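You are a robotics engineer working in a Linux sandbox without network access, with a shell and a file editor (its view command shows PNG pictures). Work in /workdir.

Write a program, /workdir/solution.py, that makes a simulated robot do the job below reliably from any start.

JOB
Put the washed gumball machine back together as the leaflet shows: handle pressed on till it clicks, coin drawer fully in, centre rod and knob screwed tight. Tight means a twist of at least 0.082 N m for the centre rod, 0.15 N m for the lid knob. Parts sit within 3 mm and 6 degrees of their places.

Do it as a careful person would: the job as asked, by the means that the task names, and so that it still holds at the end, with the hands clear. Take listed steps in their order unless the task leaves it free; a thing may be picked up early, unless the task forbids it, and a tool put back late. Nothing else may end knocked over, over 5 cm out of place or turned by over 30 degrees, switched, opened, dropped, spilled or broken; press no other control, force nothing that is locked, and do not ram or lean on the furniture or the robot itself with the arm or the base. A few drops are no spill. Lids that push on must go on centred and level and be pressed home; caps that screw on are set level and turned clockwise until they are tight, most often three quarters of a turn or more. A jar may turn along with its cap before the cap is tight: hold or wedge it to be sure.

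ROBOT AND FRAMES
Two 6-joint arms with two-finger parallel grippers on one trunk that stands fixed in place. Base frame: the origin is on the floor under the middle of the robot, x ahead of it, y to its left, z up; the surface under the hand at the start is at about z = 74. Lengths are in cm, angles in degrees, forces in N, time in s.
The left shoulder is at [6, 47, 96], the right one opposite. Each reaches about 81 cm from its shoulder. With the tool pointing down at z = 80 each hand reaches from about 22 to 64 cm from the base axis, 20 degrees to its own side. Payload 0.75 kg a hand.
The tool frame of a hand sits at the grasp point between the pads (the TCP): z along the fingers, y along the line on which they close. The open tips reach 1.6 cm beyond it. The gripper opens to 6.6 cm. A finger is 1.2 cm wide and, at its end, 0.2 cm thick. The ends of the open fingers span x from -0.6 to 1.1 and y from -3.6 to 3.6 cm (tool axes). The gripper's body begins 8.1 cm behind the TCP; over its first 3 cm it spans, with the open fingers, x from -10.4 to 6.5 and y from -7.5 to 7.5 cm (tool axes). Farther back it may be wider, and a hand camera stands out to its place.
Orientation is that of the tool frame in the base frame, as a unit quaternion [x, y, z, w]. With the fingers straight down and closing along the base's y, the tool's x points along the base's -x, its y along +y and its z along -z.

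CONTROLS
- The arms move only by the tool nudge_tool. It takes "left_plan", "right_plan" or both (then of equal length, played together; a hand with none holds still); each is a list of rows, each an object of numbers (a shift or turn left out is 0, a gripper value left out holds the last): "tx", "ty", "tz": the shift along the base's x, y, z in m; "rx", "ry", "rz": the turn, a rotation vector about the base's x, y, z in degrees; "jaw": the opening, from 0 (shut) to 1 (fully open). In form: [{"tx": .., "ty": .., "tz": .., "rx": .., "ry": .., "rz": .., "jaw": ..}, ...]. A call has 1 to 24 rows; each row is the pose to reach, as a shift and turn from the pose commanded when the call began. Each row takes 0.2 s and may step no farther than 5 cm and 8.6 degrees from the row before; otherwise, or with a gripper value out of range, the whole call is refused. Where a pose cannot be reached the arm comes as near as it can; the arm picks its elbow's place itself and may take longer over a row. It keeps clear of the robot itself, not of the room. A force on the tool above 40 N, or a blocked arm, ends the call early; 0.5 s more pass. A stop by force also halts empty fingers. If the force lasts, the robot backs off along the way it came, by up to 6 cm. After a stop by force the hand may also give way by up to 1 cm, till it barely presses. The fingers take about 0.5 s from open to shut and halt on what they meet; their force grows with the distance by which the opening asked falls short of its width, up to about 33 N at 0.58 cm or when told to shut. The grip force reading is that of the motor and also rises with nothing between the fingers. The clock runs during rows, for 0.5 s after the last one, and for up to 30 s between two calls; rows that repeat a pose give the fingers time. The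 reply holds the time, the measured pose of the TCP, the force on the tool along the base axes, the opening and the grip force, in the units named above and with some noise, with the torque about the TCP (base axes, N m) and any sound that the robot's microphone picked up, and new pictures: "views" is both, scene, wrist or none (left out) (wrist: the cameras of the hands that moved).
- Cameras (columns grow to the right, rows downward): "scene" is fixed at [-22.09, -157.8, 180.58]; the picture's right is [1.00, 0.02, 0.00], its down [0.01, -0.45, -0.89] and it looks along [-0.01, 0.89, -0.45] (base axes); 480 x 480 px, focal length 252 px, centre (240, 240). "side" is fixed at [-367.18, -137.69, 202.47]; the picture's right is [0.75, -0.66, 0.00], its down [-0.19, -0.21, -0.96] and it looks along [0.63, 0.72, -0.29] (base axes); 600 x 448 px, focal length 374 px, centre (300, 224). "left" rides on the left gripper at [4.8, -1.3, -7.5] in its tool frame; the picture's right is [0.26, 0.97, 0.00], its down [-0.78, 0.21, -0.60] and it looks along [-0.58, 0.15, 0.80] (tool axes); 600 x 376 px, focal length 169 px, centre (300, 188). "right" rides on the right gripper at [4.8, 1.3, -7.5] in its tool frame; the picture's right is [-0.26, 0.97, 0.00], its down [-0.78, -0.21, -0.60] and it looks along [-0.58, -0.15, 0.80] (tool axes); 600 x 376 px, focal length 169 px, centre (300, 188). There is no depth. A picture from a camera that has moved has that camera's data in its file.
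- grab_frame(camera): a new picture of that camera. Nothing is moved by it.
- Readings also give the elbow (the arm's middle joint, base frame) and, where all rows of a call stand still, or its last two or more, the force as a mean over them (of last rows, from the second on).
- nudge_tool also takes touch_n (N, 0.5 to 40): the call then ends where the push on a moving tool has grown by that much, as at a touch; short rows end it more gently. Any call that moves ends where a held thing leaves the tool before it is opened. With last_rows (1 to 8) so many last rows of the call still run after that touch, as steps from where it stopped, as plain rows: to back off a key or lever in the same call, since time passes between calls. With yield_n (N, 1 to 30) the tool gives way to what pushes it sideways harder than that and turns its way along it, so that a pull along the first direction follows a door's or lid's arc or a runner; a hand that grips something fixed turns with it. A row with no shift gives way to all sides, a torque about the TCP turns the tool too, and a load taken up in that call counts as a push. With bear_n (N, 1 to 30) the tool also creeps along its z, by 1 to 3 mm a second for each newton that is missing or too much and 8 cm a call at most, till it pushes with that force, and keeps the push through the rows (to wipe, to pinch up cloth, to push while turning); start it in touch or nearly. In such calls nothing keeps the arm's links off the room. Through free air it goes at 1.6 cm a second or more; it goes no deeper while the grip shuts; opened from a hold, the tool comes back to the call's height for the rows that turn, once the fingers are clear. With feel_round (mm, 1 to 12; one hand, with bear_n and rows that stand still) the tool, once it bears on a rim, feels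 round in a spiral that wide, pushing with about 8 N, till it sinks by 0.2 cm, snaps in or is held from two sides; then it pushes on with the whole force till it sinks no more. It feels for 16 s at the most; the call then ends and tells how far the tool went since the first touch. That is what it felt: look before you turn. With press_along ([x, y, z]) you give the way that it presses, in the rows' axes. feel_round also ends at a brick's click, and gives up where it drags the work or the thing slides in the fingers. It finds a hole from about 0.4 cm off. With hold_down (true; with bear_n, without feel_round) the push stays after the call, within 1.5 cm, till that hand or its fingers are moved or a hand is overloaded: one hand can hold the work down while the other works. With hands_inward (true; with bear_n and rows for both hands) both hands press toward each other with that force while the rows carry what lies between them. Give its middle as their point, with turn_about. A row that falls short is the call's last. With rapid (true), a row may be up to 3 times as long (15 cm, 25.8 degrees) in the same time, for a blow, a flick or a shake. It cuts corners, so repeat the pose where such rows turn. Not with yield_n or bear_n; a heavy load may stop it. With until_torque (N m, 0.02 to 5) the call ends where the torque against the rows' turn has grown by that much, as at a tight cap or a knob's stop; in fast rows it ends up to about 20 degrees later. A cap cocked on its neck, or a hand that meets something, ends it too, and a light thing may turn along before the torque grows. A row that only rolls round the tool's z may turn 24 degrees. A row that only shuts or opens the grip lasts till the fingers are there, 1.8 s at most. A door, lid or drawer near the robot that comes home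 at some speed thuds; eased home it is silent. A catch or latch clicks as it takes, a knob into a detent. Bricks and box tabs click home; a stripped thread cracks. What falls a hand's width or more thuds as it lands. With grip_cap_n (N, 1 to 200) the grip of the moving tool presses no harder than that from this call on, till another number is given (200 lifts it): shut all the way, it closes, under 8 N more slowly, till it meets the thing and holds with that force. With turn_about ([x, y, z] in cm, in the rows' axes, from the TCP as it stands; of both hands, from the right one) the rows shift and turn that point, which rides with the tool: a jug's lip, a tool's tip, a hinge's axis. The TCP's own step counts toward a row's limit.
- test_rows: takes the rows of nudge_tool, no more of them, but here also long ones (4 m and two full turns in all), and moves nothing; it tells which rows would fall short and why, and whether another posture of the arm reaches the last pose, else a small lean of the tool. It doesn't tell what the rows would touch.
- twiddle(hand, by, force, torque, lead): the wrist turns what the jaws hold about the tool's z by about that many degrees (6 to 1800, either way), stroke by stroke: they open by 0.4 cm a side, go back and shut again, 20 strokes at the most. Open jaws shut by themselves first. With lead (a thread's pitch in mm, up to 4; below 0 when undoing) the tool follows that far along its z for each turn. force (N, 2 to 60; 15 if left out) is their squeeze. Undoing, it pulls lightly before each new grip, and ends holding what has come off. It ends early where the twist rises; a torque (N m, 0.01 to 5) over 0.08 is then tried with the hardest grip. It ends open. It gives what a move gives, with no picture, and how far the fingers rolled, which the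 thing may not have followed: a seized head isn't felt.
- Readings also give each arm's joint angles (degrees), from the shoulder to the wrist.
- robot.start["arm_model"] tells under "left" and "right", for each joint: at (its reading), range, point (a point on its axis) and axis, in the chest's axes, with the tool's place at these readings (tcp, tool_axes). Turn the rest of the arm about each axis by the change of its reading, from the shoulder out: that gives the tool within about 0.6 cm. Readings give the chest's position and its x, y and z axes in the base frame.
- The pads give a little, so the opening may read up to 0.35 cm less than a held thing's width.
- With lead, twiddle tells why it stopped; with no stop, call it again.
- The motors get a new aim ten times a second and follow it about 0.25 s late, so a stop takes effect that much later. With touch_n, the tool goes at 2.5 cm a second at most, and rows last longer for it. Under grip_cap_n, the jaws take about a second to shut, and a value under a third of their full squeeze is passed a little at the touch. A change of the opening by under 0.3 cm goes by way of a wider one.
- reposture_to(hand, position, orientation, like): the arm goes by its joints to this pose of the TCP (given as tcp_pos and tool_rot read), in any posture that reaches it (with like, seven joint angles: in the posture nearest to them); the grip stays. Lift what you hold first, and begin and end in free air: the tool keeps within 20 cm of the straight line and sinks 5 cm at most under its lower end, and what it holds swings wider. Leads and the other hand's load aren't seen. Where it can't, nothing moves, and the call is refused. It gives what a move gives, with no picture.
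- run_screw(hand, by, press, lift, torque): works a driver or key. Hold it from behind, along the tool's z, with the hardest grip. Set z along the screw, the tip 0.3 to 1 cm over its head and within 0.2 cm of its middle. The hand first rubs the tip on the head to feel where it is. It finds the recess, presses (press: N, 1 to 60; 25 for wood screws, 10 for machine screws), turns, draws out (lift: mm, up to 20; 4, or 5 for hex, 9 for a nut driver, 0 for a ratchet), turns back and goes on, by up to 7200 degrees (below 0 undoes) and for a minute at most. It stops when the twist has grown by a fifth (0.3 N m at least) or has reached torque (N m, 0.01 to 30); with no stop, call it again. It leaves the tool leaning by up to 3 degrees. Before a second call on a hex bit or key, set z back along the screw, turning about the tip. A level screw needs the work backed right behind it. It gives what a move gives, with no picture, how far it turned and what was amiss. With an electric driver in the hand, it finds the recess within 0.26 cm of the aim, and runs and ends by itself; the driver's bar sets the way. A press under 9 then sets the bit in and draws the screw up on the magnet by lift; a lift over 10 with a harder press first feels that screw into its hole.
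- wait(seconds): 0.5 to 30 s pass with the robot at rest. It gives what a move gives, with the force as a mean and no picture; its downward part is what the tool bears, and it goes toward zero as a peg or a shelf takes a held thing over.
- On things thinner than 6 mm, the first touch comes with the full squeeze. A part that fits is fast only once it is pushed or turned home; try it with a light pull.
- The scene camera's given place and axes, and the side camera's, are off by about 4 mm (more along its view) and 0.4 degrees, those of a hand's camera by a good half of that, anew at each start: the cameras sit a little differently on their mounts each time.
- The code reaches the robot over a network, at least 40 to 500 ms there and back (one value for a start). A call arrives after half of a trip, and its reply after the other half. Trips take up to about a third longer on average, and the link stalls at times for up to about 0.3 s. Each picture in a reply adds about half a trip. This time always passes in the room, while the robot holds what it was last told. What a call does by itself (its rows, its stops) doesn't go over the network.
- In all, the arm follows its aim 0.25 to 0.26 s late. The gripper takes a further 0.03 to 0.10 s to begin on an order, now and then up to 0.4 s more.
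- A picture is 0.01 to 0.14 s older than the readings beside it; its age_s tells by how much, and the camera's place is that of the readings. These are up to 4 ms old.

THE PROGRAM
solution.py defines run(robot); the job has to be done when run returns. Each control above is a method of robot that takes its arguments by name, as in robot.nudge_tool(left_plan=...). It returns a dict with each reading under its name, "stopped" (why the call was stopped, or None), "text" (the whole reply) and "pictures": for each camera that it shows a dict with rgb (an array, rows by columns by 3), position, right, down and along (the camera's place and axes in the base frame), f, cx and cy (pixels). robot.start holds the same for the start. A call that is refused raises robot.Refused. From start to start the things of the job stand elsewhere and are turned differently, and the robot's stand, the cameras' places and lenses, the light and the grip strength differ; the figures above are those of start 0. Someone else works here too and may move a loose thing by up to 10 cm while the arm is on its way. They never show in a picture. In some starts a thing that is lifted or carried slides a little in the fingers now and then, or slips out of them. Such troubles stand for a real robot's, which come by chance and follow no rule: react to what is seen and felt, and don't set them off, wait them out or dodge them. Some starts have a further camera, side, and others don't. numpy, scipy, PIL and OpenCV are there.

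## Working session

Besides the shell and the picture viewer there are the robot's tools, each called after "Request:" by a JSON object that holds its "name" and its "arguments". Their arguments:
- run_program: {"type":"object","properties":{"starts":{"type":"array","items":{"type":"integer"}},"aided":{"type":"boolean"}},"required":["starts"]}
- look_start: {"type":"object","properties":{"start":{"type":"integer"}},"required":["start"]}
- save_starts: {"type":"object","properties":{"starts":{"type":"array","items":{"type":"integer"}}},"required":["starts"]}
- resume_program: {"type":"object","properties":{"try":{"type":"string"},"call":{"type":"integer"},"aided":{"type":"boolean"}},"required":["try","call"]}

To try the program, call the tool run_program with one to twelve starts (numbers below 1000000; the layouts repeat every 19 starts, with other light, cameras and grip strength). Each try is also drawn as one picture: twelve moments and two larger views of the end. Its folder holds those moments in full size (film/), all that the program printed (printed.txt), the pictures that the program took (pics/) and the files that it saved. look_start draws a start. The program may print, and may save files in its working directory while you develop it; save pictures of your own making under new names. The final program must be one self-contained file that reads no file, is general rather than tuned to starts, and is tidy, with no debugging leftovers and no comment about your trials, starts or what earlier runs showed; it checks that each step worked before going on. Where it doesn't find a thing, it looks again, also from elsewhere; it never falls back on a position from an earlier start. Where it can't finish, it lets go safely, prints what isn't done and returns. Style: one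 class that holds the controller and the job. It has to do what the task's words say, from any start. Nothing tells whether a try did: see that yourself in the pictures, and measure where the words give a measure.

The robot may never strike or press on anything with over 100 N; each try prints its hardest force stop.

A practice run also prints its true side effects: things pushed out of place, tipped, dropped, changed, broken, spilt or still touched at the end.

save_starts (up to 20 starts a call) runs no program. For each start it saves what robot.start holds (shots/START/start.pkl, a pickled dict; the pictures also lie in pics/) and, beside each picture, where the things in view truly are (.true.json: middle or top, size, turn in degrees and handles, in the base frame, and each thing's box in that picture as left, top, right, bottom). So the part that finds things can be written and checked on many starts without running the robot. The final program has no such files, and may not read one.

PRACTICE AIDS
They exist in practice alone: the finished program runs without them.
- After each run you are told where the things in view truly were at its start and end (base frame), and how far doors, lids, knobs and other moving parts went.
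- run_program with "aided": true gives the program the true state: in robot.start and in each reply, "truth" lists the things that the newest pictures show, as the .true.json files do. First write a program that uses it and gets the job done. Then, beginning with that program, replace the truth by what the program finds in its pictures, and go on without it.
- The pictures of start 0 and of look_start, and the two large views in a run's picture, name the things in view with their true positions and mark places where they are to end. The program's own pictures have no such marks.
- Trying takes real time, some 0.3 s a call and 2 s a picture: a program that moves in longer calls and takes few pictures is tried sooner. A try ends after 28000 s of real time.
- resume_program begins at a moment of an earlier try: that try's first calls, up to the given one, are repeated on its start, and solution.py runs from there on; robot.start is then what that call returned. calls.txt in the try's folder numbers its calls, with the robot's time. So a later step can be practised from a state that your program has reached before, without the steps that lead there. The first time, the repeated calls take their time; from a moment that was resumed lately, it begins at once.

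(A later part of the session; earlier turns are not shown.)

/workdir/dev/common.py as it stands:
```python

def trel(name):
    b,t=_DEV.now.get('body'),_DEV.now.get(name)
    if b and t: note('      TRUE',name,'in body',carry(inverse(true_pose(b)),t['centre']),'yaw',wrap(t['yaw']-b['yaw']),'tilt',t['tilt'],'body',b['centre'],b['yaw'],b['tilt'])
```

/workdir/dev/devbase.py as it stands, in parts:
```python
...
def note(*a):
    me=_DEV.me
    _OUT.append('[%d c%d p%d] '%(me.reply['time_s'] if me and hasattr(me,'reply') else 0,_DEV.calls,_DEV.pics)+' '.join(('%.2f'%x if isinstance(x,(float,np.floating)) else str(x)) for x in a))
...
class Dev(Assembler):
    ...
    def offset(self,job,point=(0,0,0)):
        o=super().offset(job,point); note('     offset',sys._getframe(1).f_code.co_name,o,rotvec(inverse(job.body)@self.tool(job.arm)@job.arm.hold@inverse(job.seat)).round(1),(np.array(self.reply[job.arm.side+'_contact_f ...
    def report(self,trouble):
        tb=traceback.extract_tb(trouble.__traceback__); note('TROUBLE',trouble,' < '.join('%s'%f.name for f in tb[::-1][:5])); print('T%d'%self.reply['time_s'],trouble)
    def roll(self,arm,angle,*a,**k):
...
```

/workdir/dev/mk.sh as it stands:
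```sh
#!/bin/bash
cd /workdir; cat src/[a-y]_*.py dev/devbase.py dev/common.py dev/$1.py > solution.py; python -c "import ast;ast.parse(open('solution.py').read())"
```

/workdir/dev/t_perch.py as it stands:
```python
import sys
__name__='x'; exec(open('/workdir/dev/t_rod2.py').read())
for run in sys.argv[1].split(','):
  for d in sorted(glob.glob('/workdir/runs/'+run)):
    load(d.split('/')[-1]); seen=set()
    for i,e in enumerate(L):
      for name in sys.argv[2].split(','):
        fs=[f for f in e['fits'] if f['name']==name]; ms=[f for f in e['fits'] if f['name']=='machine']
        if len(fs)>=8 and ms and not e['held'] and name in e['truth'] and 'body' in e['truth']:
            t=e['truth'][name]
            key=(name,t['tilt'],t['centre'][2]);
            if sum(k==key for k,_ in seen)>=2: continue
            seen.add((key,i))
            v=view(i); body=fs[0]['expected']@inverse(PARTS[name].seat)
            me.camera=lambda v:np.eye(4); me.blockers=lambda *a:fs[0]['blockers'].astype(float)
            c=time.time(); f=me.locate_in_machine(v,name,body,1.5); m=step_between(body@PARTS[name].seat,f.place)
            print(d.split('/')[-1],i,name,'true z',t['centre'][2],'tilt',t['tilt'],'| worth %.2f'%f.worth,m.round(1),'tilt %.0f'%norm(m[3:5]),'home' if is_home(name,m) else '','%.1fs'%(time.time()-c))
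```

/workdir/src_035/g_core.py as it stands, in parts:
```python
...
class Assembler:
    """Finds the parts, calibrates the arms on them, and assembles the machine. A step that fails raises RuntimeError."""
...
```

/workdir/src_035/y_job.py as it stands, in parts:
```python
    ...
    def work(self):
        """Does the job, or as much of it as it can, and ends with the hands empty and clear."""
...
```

```bash
cd /workdir; export OMP_NUM_THREADS=1; (python dev/t_perch.py '031_start*' baffle,globe,lid,wheel,ring > /tmp/p1.txt &  python dev/t_perch.py '034_start*,029_start*' baffle,globe,lid,wheel,ring > /tmp/p2.txt; wait); cat /tmp/p1.txt /tmp/p2.txt | wc -l;  cat /tmp/p1.txt /tmp/p2.txt | grep -v home; cat /tmp/p1.txt /tmp/p2.txt | grep home | grep -E "tilt [2-9] home|tilt [1-9][0-9]* \|"
```

```text
132
031_start50 148 baffle true z 83.3 tilt 11 | worth 0.61 [-0.6 -0.   0.4 -0.3 10.6  2.9] tilt 11  2.6s
031_start50 149 baffle true z 83.3 tilt 11 | worth 0.64 [-0.6  0.   0.4 -0.2 11.2  2.8] tilt 11  3.0s
034_start59 138 ring true z 83.7 tilt 5 | worth 0.59 [ 0.7 -0.7  0.4 -3.8 -2.5  0.4] tilt 5  2.7s
034_start59 139 ring true z 83.7 tilt 5 | worth 0.53 [ 0.6 -0.8  0.3 -3.3 -4.5 -0. ] tilt 6  3.2s
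034_start60 115 baffle true z 83.4 tilt 5 | worth 0.68 [ 0.1  0.1  0.4  1.5 -4.   1.1] tilt 4  2.7s
034_start60 116 baffle true z 83.4 tilt 5 | worth 0.70 [ 0.   0.2  0.5  1.7 -4.3  1.3] tilt 5  3.1s
034_start59 177 globe true z 88.6 tilt 3 | worth 0.65 [-0.1  0.1  0.1  0.7  1.3 -0.1] tilt 1 home 5.0s
034_start59 188 lid true z 94.0 tilt 3 | worth 0.78 [-0.  -0.   0.1 -1.7  2.1 -0.1] tilt 3 home 4.3s
```

```bash
cd /workdir; cat > src/z_run.py <<'E'


def run(robot):
    Assembler(robot).work()
E
python - <<'E'
import re
s=open('/workdir/dev/devbase.py').read()
s=s.replace("o=super().offset(job,point); note(","o=super().offset(job,point)\n        if sys._getframe(1).f_code.co_name=='<genexpr>' and getattr(self,'_last',0)==_DEV.pics: return o\n        self._last=_DEV.pics; note(")
open('/workdir/dev/devbase.py','w').write(s)
E
dev/mk.sh xw
```

```text
(no output)
```

Request:
{"name": "run_program", "arguments": {"starts": [67,68,69,70,71,72,73,74,75,76,77,78], "aided": true}}

```text
start 67: the program ran to its end; ended at 1658 s after 750 calls; force stops 0; side effects: none; picture: runs/036_start67/film.png
truly, at the start (base frame, cm): gumball machine body middle [39.9, -12.9, 78.5], turned -1.0 degrees; coin drawer middle [57.6, -1.3, 75.3], turned 68.0 degrees; gumball chute middle [40.8, 26.2, 75.7], turned 79.0 degrees; coin plate middle [37.2, -30.7, 74.8], turned 47.0 degrees; dispensing wheel middle [30.4, 15.1, 75.0], turned 22.0 degrees; baffle plate middle [52.7, -32.5, 74.7], turned -36.0 degrees; globe ring middle [64.5, 38.9, 74.8], turned 112.0 degrees; gumball globe middle [54.1, 20.5, 79.0], turned -44.0 degrees; globe lid middle [37.2, 40.0, 75.1], turned -18.0 degrees; turning handle middle [26.8, 5.2, 75.2], turned -157.0 degrees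; centre rod middle [53.1, -20.0, 81.9], turned -81.0 degrees; lid knob middle [48.3, -1.9, 74.9], turned -130.0 degrees; rod rest middle [53.1, -20.0, 75.5], turned -81.0 degrees
truly, at the end (base frame, cm): gumball machine body middle [31.5, -7.6, 78.5], turned 45.0 degrees; coin drawer middle [34.0, -4.5, 75.9], turned 45.0 degrees; gumball chute middle [36.2, -12.3, 76.3], turned 45.0 degrees; coin plate middle [35.8, -11.8, 80.4], turned 45.0 degrees; dispensing wheel middle [31.2, -7.4, 81.2], turned 44.0 degrees; baffle plate middle [31.3, -7.4, 82.9], turned 45.0 degrees; globe ring middle [31.3, -7.3, 83.4], turned 56.0 degrees; gumball globe middle [31.4, -7.3, 88.3], turned -102.0 degrees; globe lid middle [31.3, -7.3, 93.7], turned 23.0 degrees; turning handle middle [36.5, -12.5, 79.5], turned 45.0 degrees; centre rod middle [31.2, -7.3, 88.6], turned 13.0 degrees; lid knob middle [31.2, -7.3, 95.8], turned 56.0 degrees
T490 the coin plate slipped out of the fingers
T788 the dispensing wheel slipped out of the fingers

start 68: the program ran to its end; ended at 1170 s after 569 calls; force stops 0; side effects: gum globe is still touched; picture: runs/036_start68/film.png
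truly, at the start (base frame, cm): gumball machine body middle [43.6, -10.3, 78.5], turned -146.0 degrees; coin drawer middle [64.4, -5.8, 75.3], turned 158.0 degrees; gumball chute middle [31.4, 8.8, 75.7], turned 72.0 degrees; coin plate middle [36.2, -30.2, 74.8], turned -11.0 degrees; dispensing wheel middle [48.2, 22.3, 75.0], turned 91.0 degrees; baffle plate middle [51.6, -32.0, 74.7], turned -150.0 degrees; globe ring middle [67.8, 43.6, 74.8], turned 154.0 degrees; gumball globe middle [63.6, 10.2, 79.0], turned 24.0 degrees; globe lid middle [37.2, 39.4, 75.1], turned 166.0 degrees; turning handle middle [37.8, 3.9, 75.2], turned -99.0 degrees; centre rod middle [58.0, -19.2, 81.9], turned -85.0 degrees; lid knob middle [70.0, -23.9, 74.9], turned -84.0 degrees; rod rest middle [58.0, -19.2, 75.5], turned -85.0 degrees
truly, at the end (base frame, cm): gumball machine body middle [33.5, -7.6, 78.5], turned 60.0 degrees; coin drawer middle [35.1, -4.0, 75.9], turned 60.0 degrees; gumball chute middle [39.3, -10.8, 76.3], turned 60.0 degrees; coin plate middle [38.7, -10.6, 80.4], turned 60.0 degrees; dispensing wheel middle [33.2, -7.4, 81.2], turned -179.0 degrees; baffle plate middle [33.2, -7.4, 82.9], turned -120.0 degrees; globe ring middle [33.2, -7.4, 83.4], turned 95.0 degrees; gumball globe middle [64.0, 10.3, 82.2], turned 23.0 degrees; globe lid middle [37.2, 39.4, 75.1], turned 166.0 degrees; turning handle middle [39.6, -11.1, 79.5], turned -120.0 degrees; centre rod middle [33.2, -7.4, 88.6], turned 133.0 degrees; lid knob middle [70.0, -23.9, 74.9], turned -84.0 degrees; leaflet middle [87.0, -3.1, 87.3], turned -80.0 degrees; rod rest middle [57.7, -19.3, 75.5], turned -85.0 degrees
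T1170 no free way for the left arm
T1170 no free way for the left arm
T1170 no free way for the left arm
T1170 no free way for the left arm
T1170 no free way for the left arm
T1170 no free way for the left arm
T1170 no free way for the left arm
T1170 no free way for the left arm
Not done: globe, lid, lid knob
T1170 no free way for the left arm

start 69: the program ran to its end; ended at 1792 s after 794 calls; force stops 0; side effects: none; picture: runs/036_start69/film.png
truly, at the start (base frame, cm): gumball machine body middle [63.7, -18.8, 78.5], turned 71.0 degrees; coin drawer middle [49.2, -54.8, 75.3], turned -15.0 degrees; gumball chute middle [45.8, -45.3, 75.7], turned 13.0 degrees; coin plate middle [45.2, -33.4, 74.8], turned 133.0 degrees; dispensing wheel middle [36.1, -1.0, 75.0], turned -7.0 degrees; baffle plate middle [64.5, -59.2, 74.7], turned 138.0 degrees; globe ring middle [58.7, 23.5, 74.8], turned -169.0 degrees; gumball globe middle [57.3, 4.5, 79.0], turned 20.0 degrees; globe lid middle [34.7, 16.3, 75.1], turned 161.0 degrees; turning handle middle [38.5, -34.3, 75.2], turned -61.0 degrees; centre rod middle [59.3, -34.2, 81.9], turned -69.0 degrees; lid knob middle [31.8, -55.4, 74.9], turned -153.0 degrees; rod rest middle [59.3, -34.2, 75.5], turned -69.0 degrees
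truly, at the end (base frame, cm): gumball machine body middle [38.2, -14.1, 78.5], turned 16.0 degrees; gumball chute middle [40.0, -20.5, 76.3], turned 16.0 degrees; coin plate middle [39.8, -19.9, 80.4], turned 16.0 degrees; dispensing wheel middle [38.1, -13.7, 81.2], turned -105.0 degrees; baffle plate middle [38.2, -13.7, 82.9], turned -164.0 degrees; globe ring middle [38.0, -13.8, 83.4], turned 100.0 degrees; gumball globe middle [38.0, -13.7, 88.3], turned 12.0 degrees; globe lid middle [38.1, -13.7, 93.7], turned 84.0 degrees; turning handle middle [40.1, -20.9, 79.5], turned 16.0 degrees; centre rod middle [38.1, -13.8, 88.6], turned 122.0 degrees; lid knob middle [38.1, -13.8, 95.8], turned 8.0 degrees; folded teal t-shirt middle [42.1, 44.0, 77.1], turned -89.0 degrees; folded teal t-shirt middle [42.0, 43.2, 75.0], turned -91.0 degrees
T233 the coin drawer slipped out of the fingers
T664 the baffle plate is not where it was
T1097 no free way for the right arm
T1144 no free way for the right arm
T1244 no free way for the right arm
T1302 no free way for the right arm
T1363 no free way for the right arm

start 70: the program ran to its end; ended at 1515 s after 689 calls; force stops 0; side effects: none; picture: runs/036_start70/film.png
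truly, at the start (base frame, cm): gumball machine body middle [46.5, -11.4, 78.5], turned -42.0 degrees; coin drawer middle [62.2, -24.7, 75.3], turned 6.0 degrees; gumball chute middle [66.1, -8.8, 75.7], turned -124.0 degrees; coin plate middle [37.8, -25.4, 74.8], turned 96.0 degrees; dispensing wheel middle [42.1, 6.1, 75.0], turned 112.0 degrees; baffle plate middle [73.5, -50.7, 74.7], turned 134.0 degrees; globe ring middle [63.8, 19.6, 74.8], turned 156.0 degrees; gumball globe middle [63.0, 3.0, 79.0], turned -90.0 degrees; globe lid middle [47.8, 23.6, 75.1], turned 36.0 degrees; turning handle middle [38.9, -46.4, 75.2], turned 29.0 degrees; centre rod middle [53.7, -40.7, 81.9], turned -88.0 degrees; lid knob middle [63.6, -33.8, 74.9], turned 118.0 degrees; rod rest middle [53.7, -40.7, 75.5], turned -88.0 degrees
truly, at the end (base frame, cm): gumball machine body middle [39.8, -8.6, 78.5], turned -105.0 degrees; coin drawer middle [39.2, -12.5, 75.9], turned -105.0 degrees; gumball chute middle [33.4, -6.9, 76.3], turned -105.0 degrees; coin plate middle [34.0, -7.1, 80.4], turned -105.0 degrees; dispensing wheel middle [40.2, -8.8, 81.2], turned 135.0 degrees; baffle plate middle [40.2, -8.8, 82.9], turned 75.0 degrees; globe ring middle [40.1, -8.7, 83.4], turned 131.0 degrees; gumball globe middle [40.1, -8.7, 88.3], turned -117.0 degrees; globe lid middle [40.1, -8.7, 93.7], turned 75.0 degrees; turning handle middle [33.0, -6.8, 79.5], turned 75.0 degrees; centre rod middle [40.2, -8.8, 88.6], turned 4.0 degrees; lid knob middle [40.2, -8.8, 95.8], turned 99.0 degrees; folded teal t-shirt middle [47.1, 49.0, 77.1], turned -89.0 degrees; folded teal t-shirt middle [47.0, 48.2, 75.0], turned -91.0 degrees

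start 71: the program ran to its end; ended at 2025 s after 867 calls; force stops 0; side effects: none; picture: runs/036_start71/film.png
truly, at the start (base frame, cm): gumball machine body middle [42.5, -9.7, 78.5], turned 106.0 degrees; coin drawer middle [58.6, -7.6, 75.3], turned 9.0 degrees; gumball chute middle [32.0, 11.4, 75.7], turned -22.0 degrees; coin plate middle [50.3, -26.5, 74.8], turned -160.0 degrees; dispensing wheel middle [50.0, 19.3, 75.0], turned 120.0 degrees; baffle plate middle [37.5, -33.3, 74.7], turned -61.0 degrees; globe ring middle [68.6, 44.1, 74.8], turned -102.0 degrees; gumball globe middle [68.1, 16.6, 79.0], turned -152.0 degrees; globe lid middle [41.6, 39.9, 75.1], turned -49.0 degrees; turning handle middle [55.6, -18.2, 75.2], turned -178.0 degrees; centre rod middle [64.8, -18.2, 81.9], turned -89.0 degrees; lid knob middle [30.8, -13.9, 74.9], turned -38.0 degrees; rod rest middle [64.8, -18.2, 75.5], turned -89.0 degrees
truly, at the end (base frame, cm): gumball machine body middle [35.0, -5.2, 78.5], turned 20.0 degrees; coin drawer middle [38.8, -3.4, 75.9], turned 19.0 degrees; gumball chute middle [37.3, -11.4, 76.3], turned 20.0 degrees; coin plate middle [37.0, -10.8, 80.4], turned 20.0 degrees; dispensing wheel middle [34.9, -4.8, 81.2], turned 20.0 degrees; baffle plate middle [34.8, -4.9, 82.9], turned -160.0 degrees; globe ring middle [34.9, -4.8, 83.4], turned 179.0 degrees; gumball globe middle [34.9, -4.8, 88.3], turned 176.0 degrees; globe lid middle [34.9, -4.8, 93.7], turned -14.0 degrees; turning handle middle [37.4, -11.8, 79.5], turned 20.0 degrees; centre rod middle [34.9, -4.8, 88.6], turned 147.0 degrees; lid knob middle [34.9, -4.8, 95.8], turned -135.0 degrees
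T299 the chute is nowhere to be seen
T757 the handle is not where it was
T839 the handle is not where it was
T933 the handle is not where it was

start 72: the program ran to its end; ended at 1759 s after 800 calls; force stops 0; side effects: none; picture: runs/036_start72/film.png
truly, at the start (base frame, cm): gumball machine body middle [52.9, -18.4, 78.5], turned -155.0 degrees; coin drawer middle [30.1, -13.0, 75.3], turned -170.0 degrees; gumball chute middle [32.3, -2.3, 75.7], turned -51.0 degrees; coin plate middle [38.7, -31.1, 74.8], turned 74.0 degrees; dispensing wheel middle [44.1, 16.6, 75.0], turned -127.0 degrees; baffle plate middle [53.5, -45.5, 74.7], turned -38.0 degrees; globe ring middle [60.3, 18.7, 74.8], turned -107.0 degrees; gumball globe middle [51.4, -1.0, 79.0], turned 96.0 degrees; globe lid middle [33.5, 30.7, 75.1], turned -164.0 degrees; turning handle middle [32.2, -25.5, 75.2], turned 93.0 degrees; centre rod middle [56.2, -31.0, 81.9], turned -88.0 degrees; lid knob middle [34.5, -20.6, 74.9], turned -96.0 degrees; rod rest middle [56.2, -31.0, 75.5], turned -88.0 degrees
truly, at the end (base frame, cm): gumball machine body middle [33.8, -5.4, 78.5], turned -126.0 degrees; dispensing wheel middle [34.1, -5.7, 81.2], turned 114.0 degrees; baffle plate middle [34.1, -5.6, 82.9], turned 54.0 degrees; globe ring middle [34.1, -5.7, 83.4], turned -156.0 degrees; gumball globe middle [34.1, -5.7, 88.3], turned 129.0 degrees; globe lid middle [34.1, -5.7, 93.7], turned -92.0 degrees; centre rod middle [34.2, -5.7, 88.6], turned 4.0 degrees; lid knob middle [34.2, -5.7, 95.8], turned 75.0 degrees; folded teal t-shirt middle [37.1, 54.0, 77.1], turned -89.0 degrees; folded teal t-shirt middle [37.0, 53.2, 75.0], turned -91.0 degrees
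T901 the baffle plate is not where it was

start 73: the program ran to its end; ended at 1485 s after 586 calls; force stops 0; side effects: gum globe is still touched; picture: runs/036_start73/film.png
truly, at the start (base frame, cm): gumball machine body middle [33.0, 9.8, 78.5], turned -84.0 degrees; coin drawer middle [30.4, -12.0, 75.3], turned 14.0 degrees; gumball chute middle [39.8, -2.9, 75.7], turned -123.0 degrees; coin plate middle [43.8, -17.2, 74.8], turned 163.0 degrees; dispensing wheel middle [49.7, 10.9, 75.0], turned -177.0 degrees; baffle plate middle [48.9, -38.3, 74.7], turned -88.0 degrees; globe ring middle [51.0, 40.5, 74.8], turned -109.0 degrees; gumball globe middle [64.4, 9.8, 79.0], turned -171.0 degrees; globe lid middle [49.8, 26.4, 75.1], turned 174.0 degrees; turning handle middle [39.0, -10.5, 75.2], turned 52.0 degrees; centre rod middle [43.3, -25.8, 81.9], turned -95.0 degrees; lid knob middle [35.8, -33.3, 74.9], turned 73.0 degrees; rod rest middle [43.3, -25.8, 75.5], turned -95.0 degrees
truly, at the end (base frame, cm): gumball machine body middle [35.1, 7.7, 78.5], turned 146.0 degrees; dispensing wheel middle [34.8, 7.3, 81.2], turned 146.0 degrees; baffle plate middle [34.8, 7.4, 82.9], turned 146.0 degrees; globe ring middle [34.8, 7.3, 83.4], turned -163.0 degrees; gumball globe middle [64.6, 10.1, 82.2], turned -170.0 degrees; globe lid middle [49.8, 26.4, 75.1], turned 174.0 degrees; centre rod middle [34.8, 7.4, 88.6], turned 160.0 degrees; lid knob middle [35.8, -33.3, 74.9], turned 73.0 degrees; leaflet middle [85.3, -4.1, 87.3], turned -94.0 degrees; rod rest middle [43.3, -25.9, 75.5], turned -95.0 degrees
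T1455 no free way for the left arm
T1484 a short move lies out of reach
T1484 no free way for the left arm
T1484 no free way for the left arm
T1484 no free way for the left arm
T1484 no free way for the left arm
T1484 no free way for the left arm
T1484 no free way for the left arm
Not done: globe, lid, lid knob
T1484 no free way for the left arm

start 74: the program ran to its end; ended at 1654 s after 762 calls; force stops 0; side effects: none; picture: runs/036_start74/film.png
truly, at the start (base frame, cm): gumball machine body middle [67.2, -11.7, 78.5], turned 47.0 degrees; coin drawer middle [61.9, -47.7, 75.3], turned 180.0 degrees; gumball chute middle [52.5, -19.6, 75.7], turned 118.0 degrees; coin plate middle [34.4, -26.5, 74.8], turned -156.0 degrees; dispensing wheel middle [46.8, 5.7, 75.0], turned 75.0 degrees; baffle plate middle [48.0, -34.2, 74.7], turned 24.0 degrees; globe ring middle [54.1, 28.2, 74.8], turned 111.0 degrees; gumball globe middle [61.9, 8.9, 79.0], turned -103.0 degrees; globe lid middle [35.8, 22.0, 75.1], turned -46.0 degrees; turning handle middle [45.9, -18.3, 75.2], turned 36.0 degrees; centre rod middle [61.2, -35.0, 81.9], turned -72.0 degrees; lid knob middle [32.9, -4.6, 74.9], turned 26.0 degrees; rod rest middle [61.2, -35.0, 75.5], turned -72.0 degrees
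truly, at the end (base frame, cm): gumball machine body middle [35.1, 6.9, 78.5], turned 33.0 degrees; gumball chute middle [38.8, 1.4, 76.3], turned 34.0 degrees; coin plate middle [38.4, 1.9, 80.4], turned 33.0 degrees; dispensing wheel middle [34.9, 7.2, 81.2], turned 34.0 degrees; baffle plate middle [34.9, 7.2, 82.9], turned -147.0 degrees; globe ring middle [34.9, 7.2, 83.4], turned 85.0 degrees; gumball globe middle [34.9, 7.2, 88.3], turned -153.0 degrees; globe lid middle [34.8, 7.1, 93.7], turned 87.0 degrees; turning handle middle [39.0, 1.0, 79.5], turned -147.0 degrees; lid knob middle [34.8, 7.2, 95.8], turned -134.0 degrees; folded teal t-shirt middle [42.1, 54.0, 77.1], turned -89.0 degrees; folded teal t-shirt middle [42.0, 53.2, 75.0], turned -91.0 degrees
T192 the body was missed

start 75: the program ran to its end; ended at 1460 s after 735 calls; force stops 0; side effects: none; picture: runs/036_start75/film.png
truly, at the start (base frame, cm): gumball machine body middle [63.0, -9.7, 78.5], turned 97.0 degrees; coin drawer middle [49.4, -14.4, 75.3], turned -62.0 degrees; gumball chute middle [65.8, 35.5, 75.7], turned 163.0 degrees; coin plate middle [40.8, -18.8, 74.8], turned -93.0 degrees; dispensing wheel middle [39.3, 12.2, 75.0], turned -115.0 degrees; baffle plate middle [61.5, -40.8, 74.7], turned -27.0 degrees; globe ring middle [50.6, 37.8, 74.8], turned -37.0 degrees; gumball globe middle [60.3, 12.3, 79.0], turned -17.0 degrees; globe lid middle [34.3, 32.3, 75.1], turned -179.0 degrees; turning handle middle [37.0, -36.6, 75.2], turned 102.0 degrees; centre rod middle [52.8, -26.8, 81.9], turned -114.0 degrees; lid knob middle [47.1, 0.6, 74.9], turned 131.0 degrees; rod rest middle [52.8, -26.8, 75.5], turned -114.0 degrees
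truly, at the end (base frame, cm): gumball machine body middle [33.7, -7.7, 78.5], turned 41.0 degrees; coin drawer middle [36.4, -4.8, 75.9], turned 41.0 degrees; gumball chute middle [38.0, -12.7, 76.3], turned 41.0 degrees; coin plate middle [37.6, -12.3, 80.4], turned 41.0 degrees; dispensing wheel middle [33.4, -7.4, 81.2], turned -79.0 degrees; baffle plate middle [33.4, -7.4, 82.9], turned 40.0 degrees; globe ring middle [33.4, -7.3, 83.4], turned -136.0 degrees; gumball globe middle [33.4, -7.3, 88.3], turned -59.0 degrees; globe lid middle [33.4, -7.3, 93.7], turned 47.0 degrees; turning handle middle [38.3, -13.1, 79.5], turned -139.0 degrees; centre rod middle [33.4, -7.4, 88.6], turned 66.0 degrees; lid knob middle [33.4, -7.4, 95.8], turned -29.0 degrees

start 76: the program ran to its end; ended at 1994 s after 871 calls; force stops 0; side effects: none; picture: runs/036_start76/film.png
truly, at the start (base frame, cm): gumball machine body middle [43.9, -4.8, 78.5], turned -8.0 degrees; coin drawer middle [36.2, -29.2, 75.3], turned -167.0 degrees; gumball chute middle [62.3, 0.1, 75.7], turned 102.0 degrees; coin plate middle [45.8, -16.6, 74.8], turned -74.0 degrees; dispensing wheel middle [36.5, 14.1, 75.0], turned -152.0 degrees; baffle plate middle [61.0, -30.3, 74.7], turned 98.0 degrees; globe ring middle [58.9, 29.9, 74.8], turned 136.0 degrees; gumball globe middle [55.9, 14.1, 79.0], turned 1.0 degrees; globe lid middle [37.7, 40.3, 75.1], turned 162.0 degrees; turning handle middle [62.7, -18.0, 75.2], turned 129.0 degrees; centre rod middle [47.3, -26.9, 81.9], turned -68.0 degrees; rod rest middle [47.3, -26.9, 75.5], turned -68.0 degrees
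truly, at the end (base frame, cm): gumball machine body middle [34.2, -4.7, 78.5], turned 51.0 degrees; coin drawer middle [36.4, -1.4, 75.9], turned 51.0 degrees; gumball chute middle [39.3, -8.8, 76.3], turned 51.0 degrees; coin plate middle [38.8, -8.5, 80.4], turned 51.0 degrees; dispensing wheel middle [33.9, -4.5, 81.2], turned -70.0 degrees; baffle plate middle [33.8, -4.5, 82.9], turned 51.0 degrees; globe ring middle [33.9, -4.5, 83.4], turned 66.0 degrees; gumball globe middle [33.9, -4.6, 88.3], turned 172.0 degrees; globe lid middle [33.9, -4.5, 93.7], turned 2.0 degrees; turning handle middle [39.6, -9.1, 79.5], turned 51.0 degrees; centre rod middle [33.9, -4.4, 88.6], turned 123.0 degrees; lid knob middle [33.9, -4.4, 95.8], turned 5.0 degrees

start 77: the program ran to its end; ended at 1406 s after 706 calls; force stops 0; side effects: none; picture: runs/036_start77/film.png
truly, at the start (base frame, cm): gumball machine body middle [40.5, 5.6, 78.5], turned -139.0 degrees; coin drawer middle [43.8, -11.2, 75.3], turned -169.0 degrees; gumball chute middle [55.4, 6.7, 75.7], turned 26.0 degrees; coin plate middle [29.6, -19.0, 74.8], turned 173.0 degrees; dispensing wheel middle [30.7, 28.6, 75.0], turned 9.0 degrees; baffle plate middle [52.1, -28.1, 74.7], turned 128.0 degrees; globe ring middle [59.6, 44.6, 74.8], turned -105.0 degrees; gumball globe middle [60.3, 19.7, 79.0], turned -74.0 degrees; globe lid middle [44.7, 28.4, 75.1], turned -75.0 degrees; turning handle middle [36.1, -14.9, 75.2], turned 62.0 degrees; centre rod middle [62.7, -7.6, 81.9], turned -98.0 degrees; lid knob middle [35.2, -34.6, 74.9], turned 117.0 degrees; rod rest middle [62.7, -7.6, 75.5], turned -98.0 degrees
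truly, at the end (base frame, cm): gumball machine body middle [34.3, -3.7, 78.5], turned 24.0 degrees; coin drawer middle [38.3, -1.4, 75.9], turned 24.0 degrees; gumball chute middle [37.1, -9.7, 76.3], turned 24.0 degrees; coin plate middle [36.8, -9.1, 80.4], turned 24.0 degrees; dispensing wheel middle [34.1, -3.3, 81.2], turned 144.0 degrees; baffle plate middle [34.0, -3.3, 82.9], turned 25.0 degrees; globe ring middle [34.1, -3.3, 83.4], turned -179.0 degrees; gumball globe middle [34.2, -3.3, 88.3], turned -127.0 degrees; globe lid middle [34.1, -3.3, 93.7], turned -50.0 degrees; turning handle middle [37.2, -10.1, 79.5], turned -156.0 degrees; centre rod middle [34.1, -3.3, 88.6], turned -23.0 degrees; lid knob middle [34.1, -3.3, 95.8], turned -105.0 degrees

start 78: the program ran to its end; ended at 1879 s after 757 calls; force stops 0; side effects: none; picture: runs/036_start78/film.png
truly, at the start (base frame, cm): gumball machine body middle [52.5, -7.6, 78.5], turned 176.0 degrees; coin drawer middle [34.8, -23.4, 75.3], turned -155.0 degrees; gumball chute middle [42.8, 4.5, 75.7], turned 168.0 degrees; coin plate middle [51.6, -34.2, 74.8], turned -101.0 degrees; dispensing wheel middle [38.4, 18.4, 75.0], turned -48.0 degrees; baffle plate middle [65.7, -37.3, 74.7], turned -76.0 degrees; globe ring middle [70.0, 36.7, 74.8], turned -175.0 degrees; gumball globe middle [57.0, 18.2, 79.0], turned 69.0 degrees; globe lid middle [47.9, 40.5, 75.1], turned 68.0 degrees; turning handle middle [44.8, 9.3, 75.2], turned -10.0 degrees; centre rod middle [53.4, -20.3, 81.9], turned -102.0 degrees; lid knob middle [37.5, -5.5, 74.9], turned -42.0 degrees; rod rest middle [53.4, -20.3, 75.5], turned -102.0 degrees
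truly, at the end (base frame, cm): gumball machine body middle [33.6, -4.0, 78.5], turned -134.0 degrees; coin drawer middle [31.3, -7.1, 75.9], turned -134.0 degrees; gumball chute middle [28.9, 0.6, 76.3], turned -134.0 degrees; coin plate middle [29.3, 0.1, 80.4], turned -134.0 degrees; dispensing wheel middle [33.9, -4.4, 81.2], turned -14.0 degrees; baffle plate middle [34.0, -4.3, 82.9], turned 45.0 degrees; globe ring middle [34.0, -4.3, 83.4], turned 155.0 degrees; gumball globe middle [34.0, -4.3, 88.3], turned -29.0 degrees; globe lid middle [34.0, -4.3, 93.7], turned -89.0 degrees; centre rod middle [33.9, -4.3, 88.6], turned 72.0 degrees; lid knob middle [33.9, -4.3, 95.8], turned 145.0 degrees; folded teal t-shirt middle [42.1, 64.0, 77.1], turned -89.0 degrees
T1345 the globe slipped out of the fingers
T1385 the globe slipped out of the fingers
```

```bash
cd /workdir; for s in 68 73; do echo == $s; awk '/INSTALL globe/{f=1} f' runs/036_start$s/notes.txt | grep -v -E "head pan|examine|offset" | head -60 | cut -c1-190 | grep -v "sd \[0.1 0.1 0.1 0.9"| tail -28; done; echo; grep -B3 -A6 "TROUBLE no free" runs/036_start69/notes.txt | grep -v "   fit" | cut -c1-160 | head -50
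```

```text
== 68
[1170 c569 p144]    fit globe pic 143 score 0.35 weight 246.29 share 0.59 off [ 0.05 -0.15  0.   -0.66 -0.04 -0.2 ] sd [0.2 0.2 0.1 1.4 1.  0.8]
[1170 c569 p144]    fit globe pic 143 score 0.35 weight 244.58 share 0.58 off [ 0.23  0.08  0.15  0.35 -1.21 -0.04] sd [0.2 0.2 0.1 1.4 1.  0.8]
[1170 c569 p144]    fit globe pic 143 score 0.38 weight 260.54 share 0.59 off [ 0.49 -0.15  0.21 -0.96 -2.7   0.19] sd [0.2 0.2 0.1 1.4 1.  0.8]
[1170 c569 p144]    fit globe pic 143 score 0.31 weight 243.63 share 0.59 off [ 0.16 -0.22  0.04 -0.61 -0.51 -0.87] sd [0.2 0.2 0.1 1.3 1.  0.8]
[1170 c569 p144]    fit globe pic 143 score 0.39 weight 255.48 share 0.59 off [ 0.24 -0.39  0.06 -1.88 -1.24 -0.06] sd [0.2 0.2 0.1 1.4 1.  0.8]
[1170 c569 p144]    fit globe pic 143 score 0.30 weight 247.80 share 0.59 off [ 0.41 -0.05  0.2   0.18 -1.93 -0.69] sd [0.2 0.2 0.1 1.3 1.1 0.8]
[1170 c569 p144]    fit globe pic 143 score 0.41 weight 262.05 share 0.60 off [ 0.47 -0.77  0.17 -4.16 -2.8   0.19] sd [0.2 0.2 0.1 1.4 1.  0.8]
[1170 c569 p144]    fit globe pic 143 score 0.25 weight 233.35 share 0.59 off [ 0.22 -0.08 -0.01 -0.31 -0.75 -0.4 ] sd [0.2 0.2 0.1 1.3 1.1 0.8]
[1170 c569 p144]    fit globe pic 143 score 0.35 weight 250.33 share 0.58 off [ 0.1   0.09  0.68 -0.42 -0.92 -0.01] sd [0.3 0.5 0.3 2.2 1.3 0.4]
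[1170 c569 p144]    fit globe pic 143 score 0.31 weight 249.19 share 0.59 off [-0.17  0.41  0.14  2.35  1.26 -0.03] sd [0.3 0.5 0.1 3.  1.8 0.3]
[1170 c569 p144]    fit globe pic 143 score 0.31 weight 232.42 share 0.56 off [ 0.01  0.02  0.02  0.36  0.06 -0.02] sd [0.3 0.5 0.1 3.  1.8 0.3]
[1170 c569 p144]    fit globe pic 143 score 0.31 weight 254.00 share 0.62 off [ 0.09 -0.26  0.01 -1.31 -0.39 -0.06] sd [0.3 0.5 0.1 3.  1.8 0.3]
[1170 c569 p144]    fit globe pic 143 score 0.30 weight 216.90 share 0.54 off [ 0.04 -0.04  0.02 -0.13 -0.12 -0.01] sd [0.3 0.5 0.1 3.  1.8 0.3]
[1170 c569 p144]    fit globe pic 143 score 0.29 weight 224.36 share 0.64 off [ 0.13 -0.22  0.03 -1.62 -0.98  0.02] sd [0.3 0.5 0.1 3.  1.8 0.3]
[1170 c569 p144]    fit globe pic 143 score 0.28 weight 151.41 share 0.49 off [-0.15  0.19  0.    1.07  0.76 -0.03] sd [0.3 0.5 0.1 3.  1.8 0.3]
[1170 c569 p144]    fit globe pic 143 score 0.29 weight 223.74 share 0.64 off [-0.66  1.1   0.06  6.2   3.72  0.07] sd [0.3 0.5 0.1 3.  1.8 0.3]
[1170 c569 p144]    fit globe pic 143 score 0.27 weight 131.08 share 0.41 off [ 0.2  -0.4  -0.02 -1.87 -0.98 -0.1 ] sd [0.3 0.5 0.1 3.  1.8 0.3]
[1170 c569 p144]   fetched globe hold [-0.37 -1.19  0.69 -7.43  4.73  3.9 ]
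[1170 c569 p144] TROUBLE no free way for the left arm route < route < route < travel < present
[1170 c569 p144] TROUBLE no free way for the left arm route < route < route < travel < put_down
[1170 c569 p144] TROUBLE no free way for the left arm route < route < route < travel < put_down
[1170 c569 p144] TROUBLE no free way for the left arm route < route < route < travel < put_down
[1170 c569 p144] TROUBLE no free way for the left arm route < route < route < travel < put_down
[1170 c569 p144] TROUBLE no free way for the left arm route < route < route < travel < put_down
[1170 c569 p144] TROUBLE no free way for the left arm route < route < route < travel < put_down
[1170 c569 p144] TROUBLE no free way for the left arm route < route < route < travel < put_down
[1170 c569 p144] TROUBLE no free way for the left arm route < route < route < travel < put_down
[1170 c569 p144] real 1346.18 cpu 155.37
== 73
[1484 c586 p140]    fit globe pic 139 score 0.33 weight 244.52 share 0.57 off [-0.  0.  0. -0. -0. -0.] sd [0. 0. 0. 0. 0. 0.]
[1484 c586 p140]    fit globe pic 139 score 0.33 weight 244.53 share 0.57 off [ 0.03  0.    0.01  0.03 -0.3  -0.01] sd [0.2 0.  0.1 0.1 1.2 0.1]
[1484 c586 p140]    fit globe pic 139 score 0.37 weight 247.87 share 0.57 off [-0.02 -0.14  0.14 -0.93  0.1  -0.15] sd [0.3 0.1 0.1 0.8 1.5 0.8]
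[1484 c586 p140]    fit globe pic 139 score 0.35 weight 246.40 share 0.58 off [ 0.1  -0.34  0.26 -2.03 -0.32  0.21] sd [0.3 0.1 0.1 0.8 1.5 0.8]
[1484 c586 p140]    fit globe pic 139 score 0.41 weight 250.58 share 0.58 off [ 0.02 -0.13  0.26 -0.5  -0.11  0.05] sd [0.3 0.1 0.1 0.8 1.5 0.8]
[1484 c586 p140]    fit globe pic 139 score 0.31 weight 245.17 share 0.58 off [ 0.2  -0.37  0.2  -2.08 -0.86  0.15] sd [0.3 0.1 0.1 0.8 1.5 0.8]
[1484 c586 p140]    fit globe pic 139 score 0.50 weight 251.07 share 0.58 off [-0.3  -0.32  0.1  -2.63  1.71  0.1 ] sd [0.3 0.1 0.1 0.8 1.5 0.8]
[1484 c586 p140]    fit globe pic 139 score 0.25 weight 243.58 share 0.58 off [ 0.06 -0.17  0.07 -0.75  0.51  0.72] sd [0.3 0.1 0.1 0.8 1.5 0.8]
[1484 c586 p140]    fit globe pic 139 score 0.55 weight 254.15 share 0.58 off [-0.41  0.04 -0.05 -0.58  1.87 -0.12] sd [0.3 0.1 0.1 0.8 1.5 0.8]
[1484 c586 p140]    fit globe pic 139 score 0.24 weight 222.09 share 0.59 off [ 0.02  0.06  0.03  0.39 -0.47 -0.14] sd [0.3 0.1 0.1 0.8 1.5 0.8]
[1484 c586 p140]    fit globe pic 139 score 0.39 weight 251.88 share 0.58 off [ 0.29 -0.17  0.59 -0.75 -1.16  0.02] sd [0.5 0.1 0.3 0.4 2.5 0.4]
[1484 c586 p140]    fit globe pic 139 score 0.31 weight 242.89 share 0.57 off [ 1.12  0.05  0.05  0.14 -6.42 -0.13] sd [0.6 0.1 0.1 0.3 3.5 0.3]
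[1484 c586 p140]    fit globe pic 139 score 0.33 weight 245.09 share 0.57 off [-0.9  -0.14  0.27 -0.76  5.7   0.18] sd [0.6 0.1 0.1 0.3 3.5 0.3]
[1484 c586 p140]    fit globe pic 139 score 0.26 weight 268.99 share 0.62 off [ 0.05 -0.03 -0.05 -0.05 -0.69 -0.07] sd [0.6 0.1 0.1 0.3 3.5 0.3]
[1484 c586 p140]    fit globe pic 139 score 0.31 weight 199.02 share 0.54 off [-0.02 -0.02 -0.04 -0.04  0.38  0.06] sd [0.6 0.1 0.1 0.3 3.5 0.3]
[1484 c586 p140]    fit globe pic 139 score 0.26 weight 248.33 share 0.66 off [-0.09  0.02  0.    0.18  0.61  0.05] sd [0.6 0.1 0.1 0.3 3.5 0.3]
[1484 c586 p140]    fit globe pic 139 score 0.29 weight 167.66 share 0.50 off [-0.76 -0.07  0.12 -0.31  4.6   0.14] sd [0.6 0.1 0.1 0.3 3.5 0.3]
[1484 c586 p140]    fit globe pic 139 score 0.24 weight 223.54 share 0.68 off [-0.01 -0.04  0.02 -0.13  0.35  0.08] sd [0.6 0.1 0.1 0.3 3.5 0.3]
[1484 c586 p140]    fit globe pic 139 score 0.29 weight 114.58 share 0.36 off [ 0.35  0.05 -0.08  0.25 -2.72 -0.19] sd [0.6 0.1 0.1 0.3 3.5 0.3]
[1484 c586 p140] TROUBLE a short move lies out of reach slide < put_down < free_hand < persist
[1484 c586 p140] TROUBLE no free way for the left arm route < route < route < travel < put_down
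[1484 c586 p140] TROUBLE no free way for the left arm route < route < route < travel < put_down
[1484 c586 p140] TROUBLE no free way for the left arm route < route < route < travel < put_down
[1484 c586 p140] TROUBLE no free way for the left arm route < route < route < travel < put_down
[1484 c586 p140] TROUBLE no free way for the left arm route < route < route < travel < put_down
[1484 c586 p140] TROUBLE no free way for the left arm route < route < route < travel < put_down
[1484 c586 p140] TROUBLE no free way for the left arm route < route < route < travel < put_down
[1484 c586 p140] real 1477.73 cpu 156.81

[1097 c524 p135]   fetched globe hold [-0.11 -0.07 -0.19 -0.84  0.08 -0.04]
[1097 c524 p135] TROUBLE no free way for the right arm route < route < route < travel < present
[1097 c524 p135]      offset free_hand [18.61 18.8  -6.44] [-0.2 -0.9 63. ] [18. 17. -2.]
--
[1144 c540 p140]   fetched globe hold [-0.02 -0.46  0.07 -3.11 -0.31 -1.81]
[1144 c540 p140] TROUBLE no free way for the right arm route < route < route < travel < present
[1144 c540 p140]      offset free_hand [19.01 18.15 -6.6 ] [-2.4 -1.9 63.1] [10. 10. -2.]
--
[1244 c570 p148]   fetched globe hold [ 0.05 -0.42  0.06 -2.95  0.57  1.85]
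[1244 c570 p148] TROUBLE no free way for the right arm route < route < route < travel < present
[1244 c570 p148]      offset free_hand [-15.2   21.38  -6.68] [ -1.9   2.3 -72.9] [-8.  9. -2.]
--
[1302 c589 p153]   fetched globe hold [ 0.01 -0.44  0.06 -2.93 -0.53 -1.66]
[1302 c589 p153] TROUBLE no free way for the right arm route < route < route < travel < present
[1302 c589 p153]      offset free_hand [18.82 18.22 -6.7 ] [-1.9 -2.2 64.6] [16. 18. -1.]
--
[1363 c608 p158]   fetched globe hold [-0.06 -0.45  0.06 -3.05  1.01  1.74]
[1363 c608 p158] TROUBLE no free way for the right arm route < route < route < travel < present
[1363 c608 p158]      offset free_hand [-15.11  21.61  -6.65] [ -1.7   2.5 -70.9] [-14.  19.  -0.]
```

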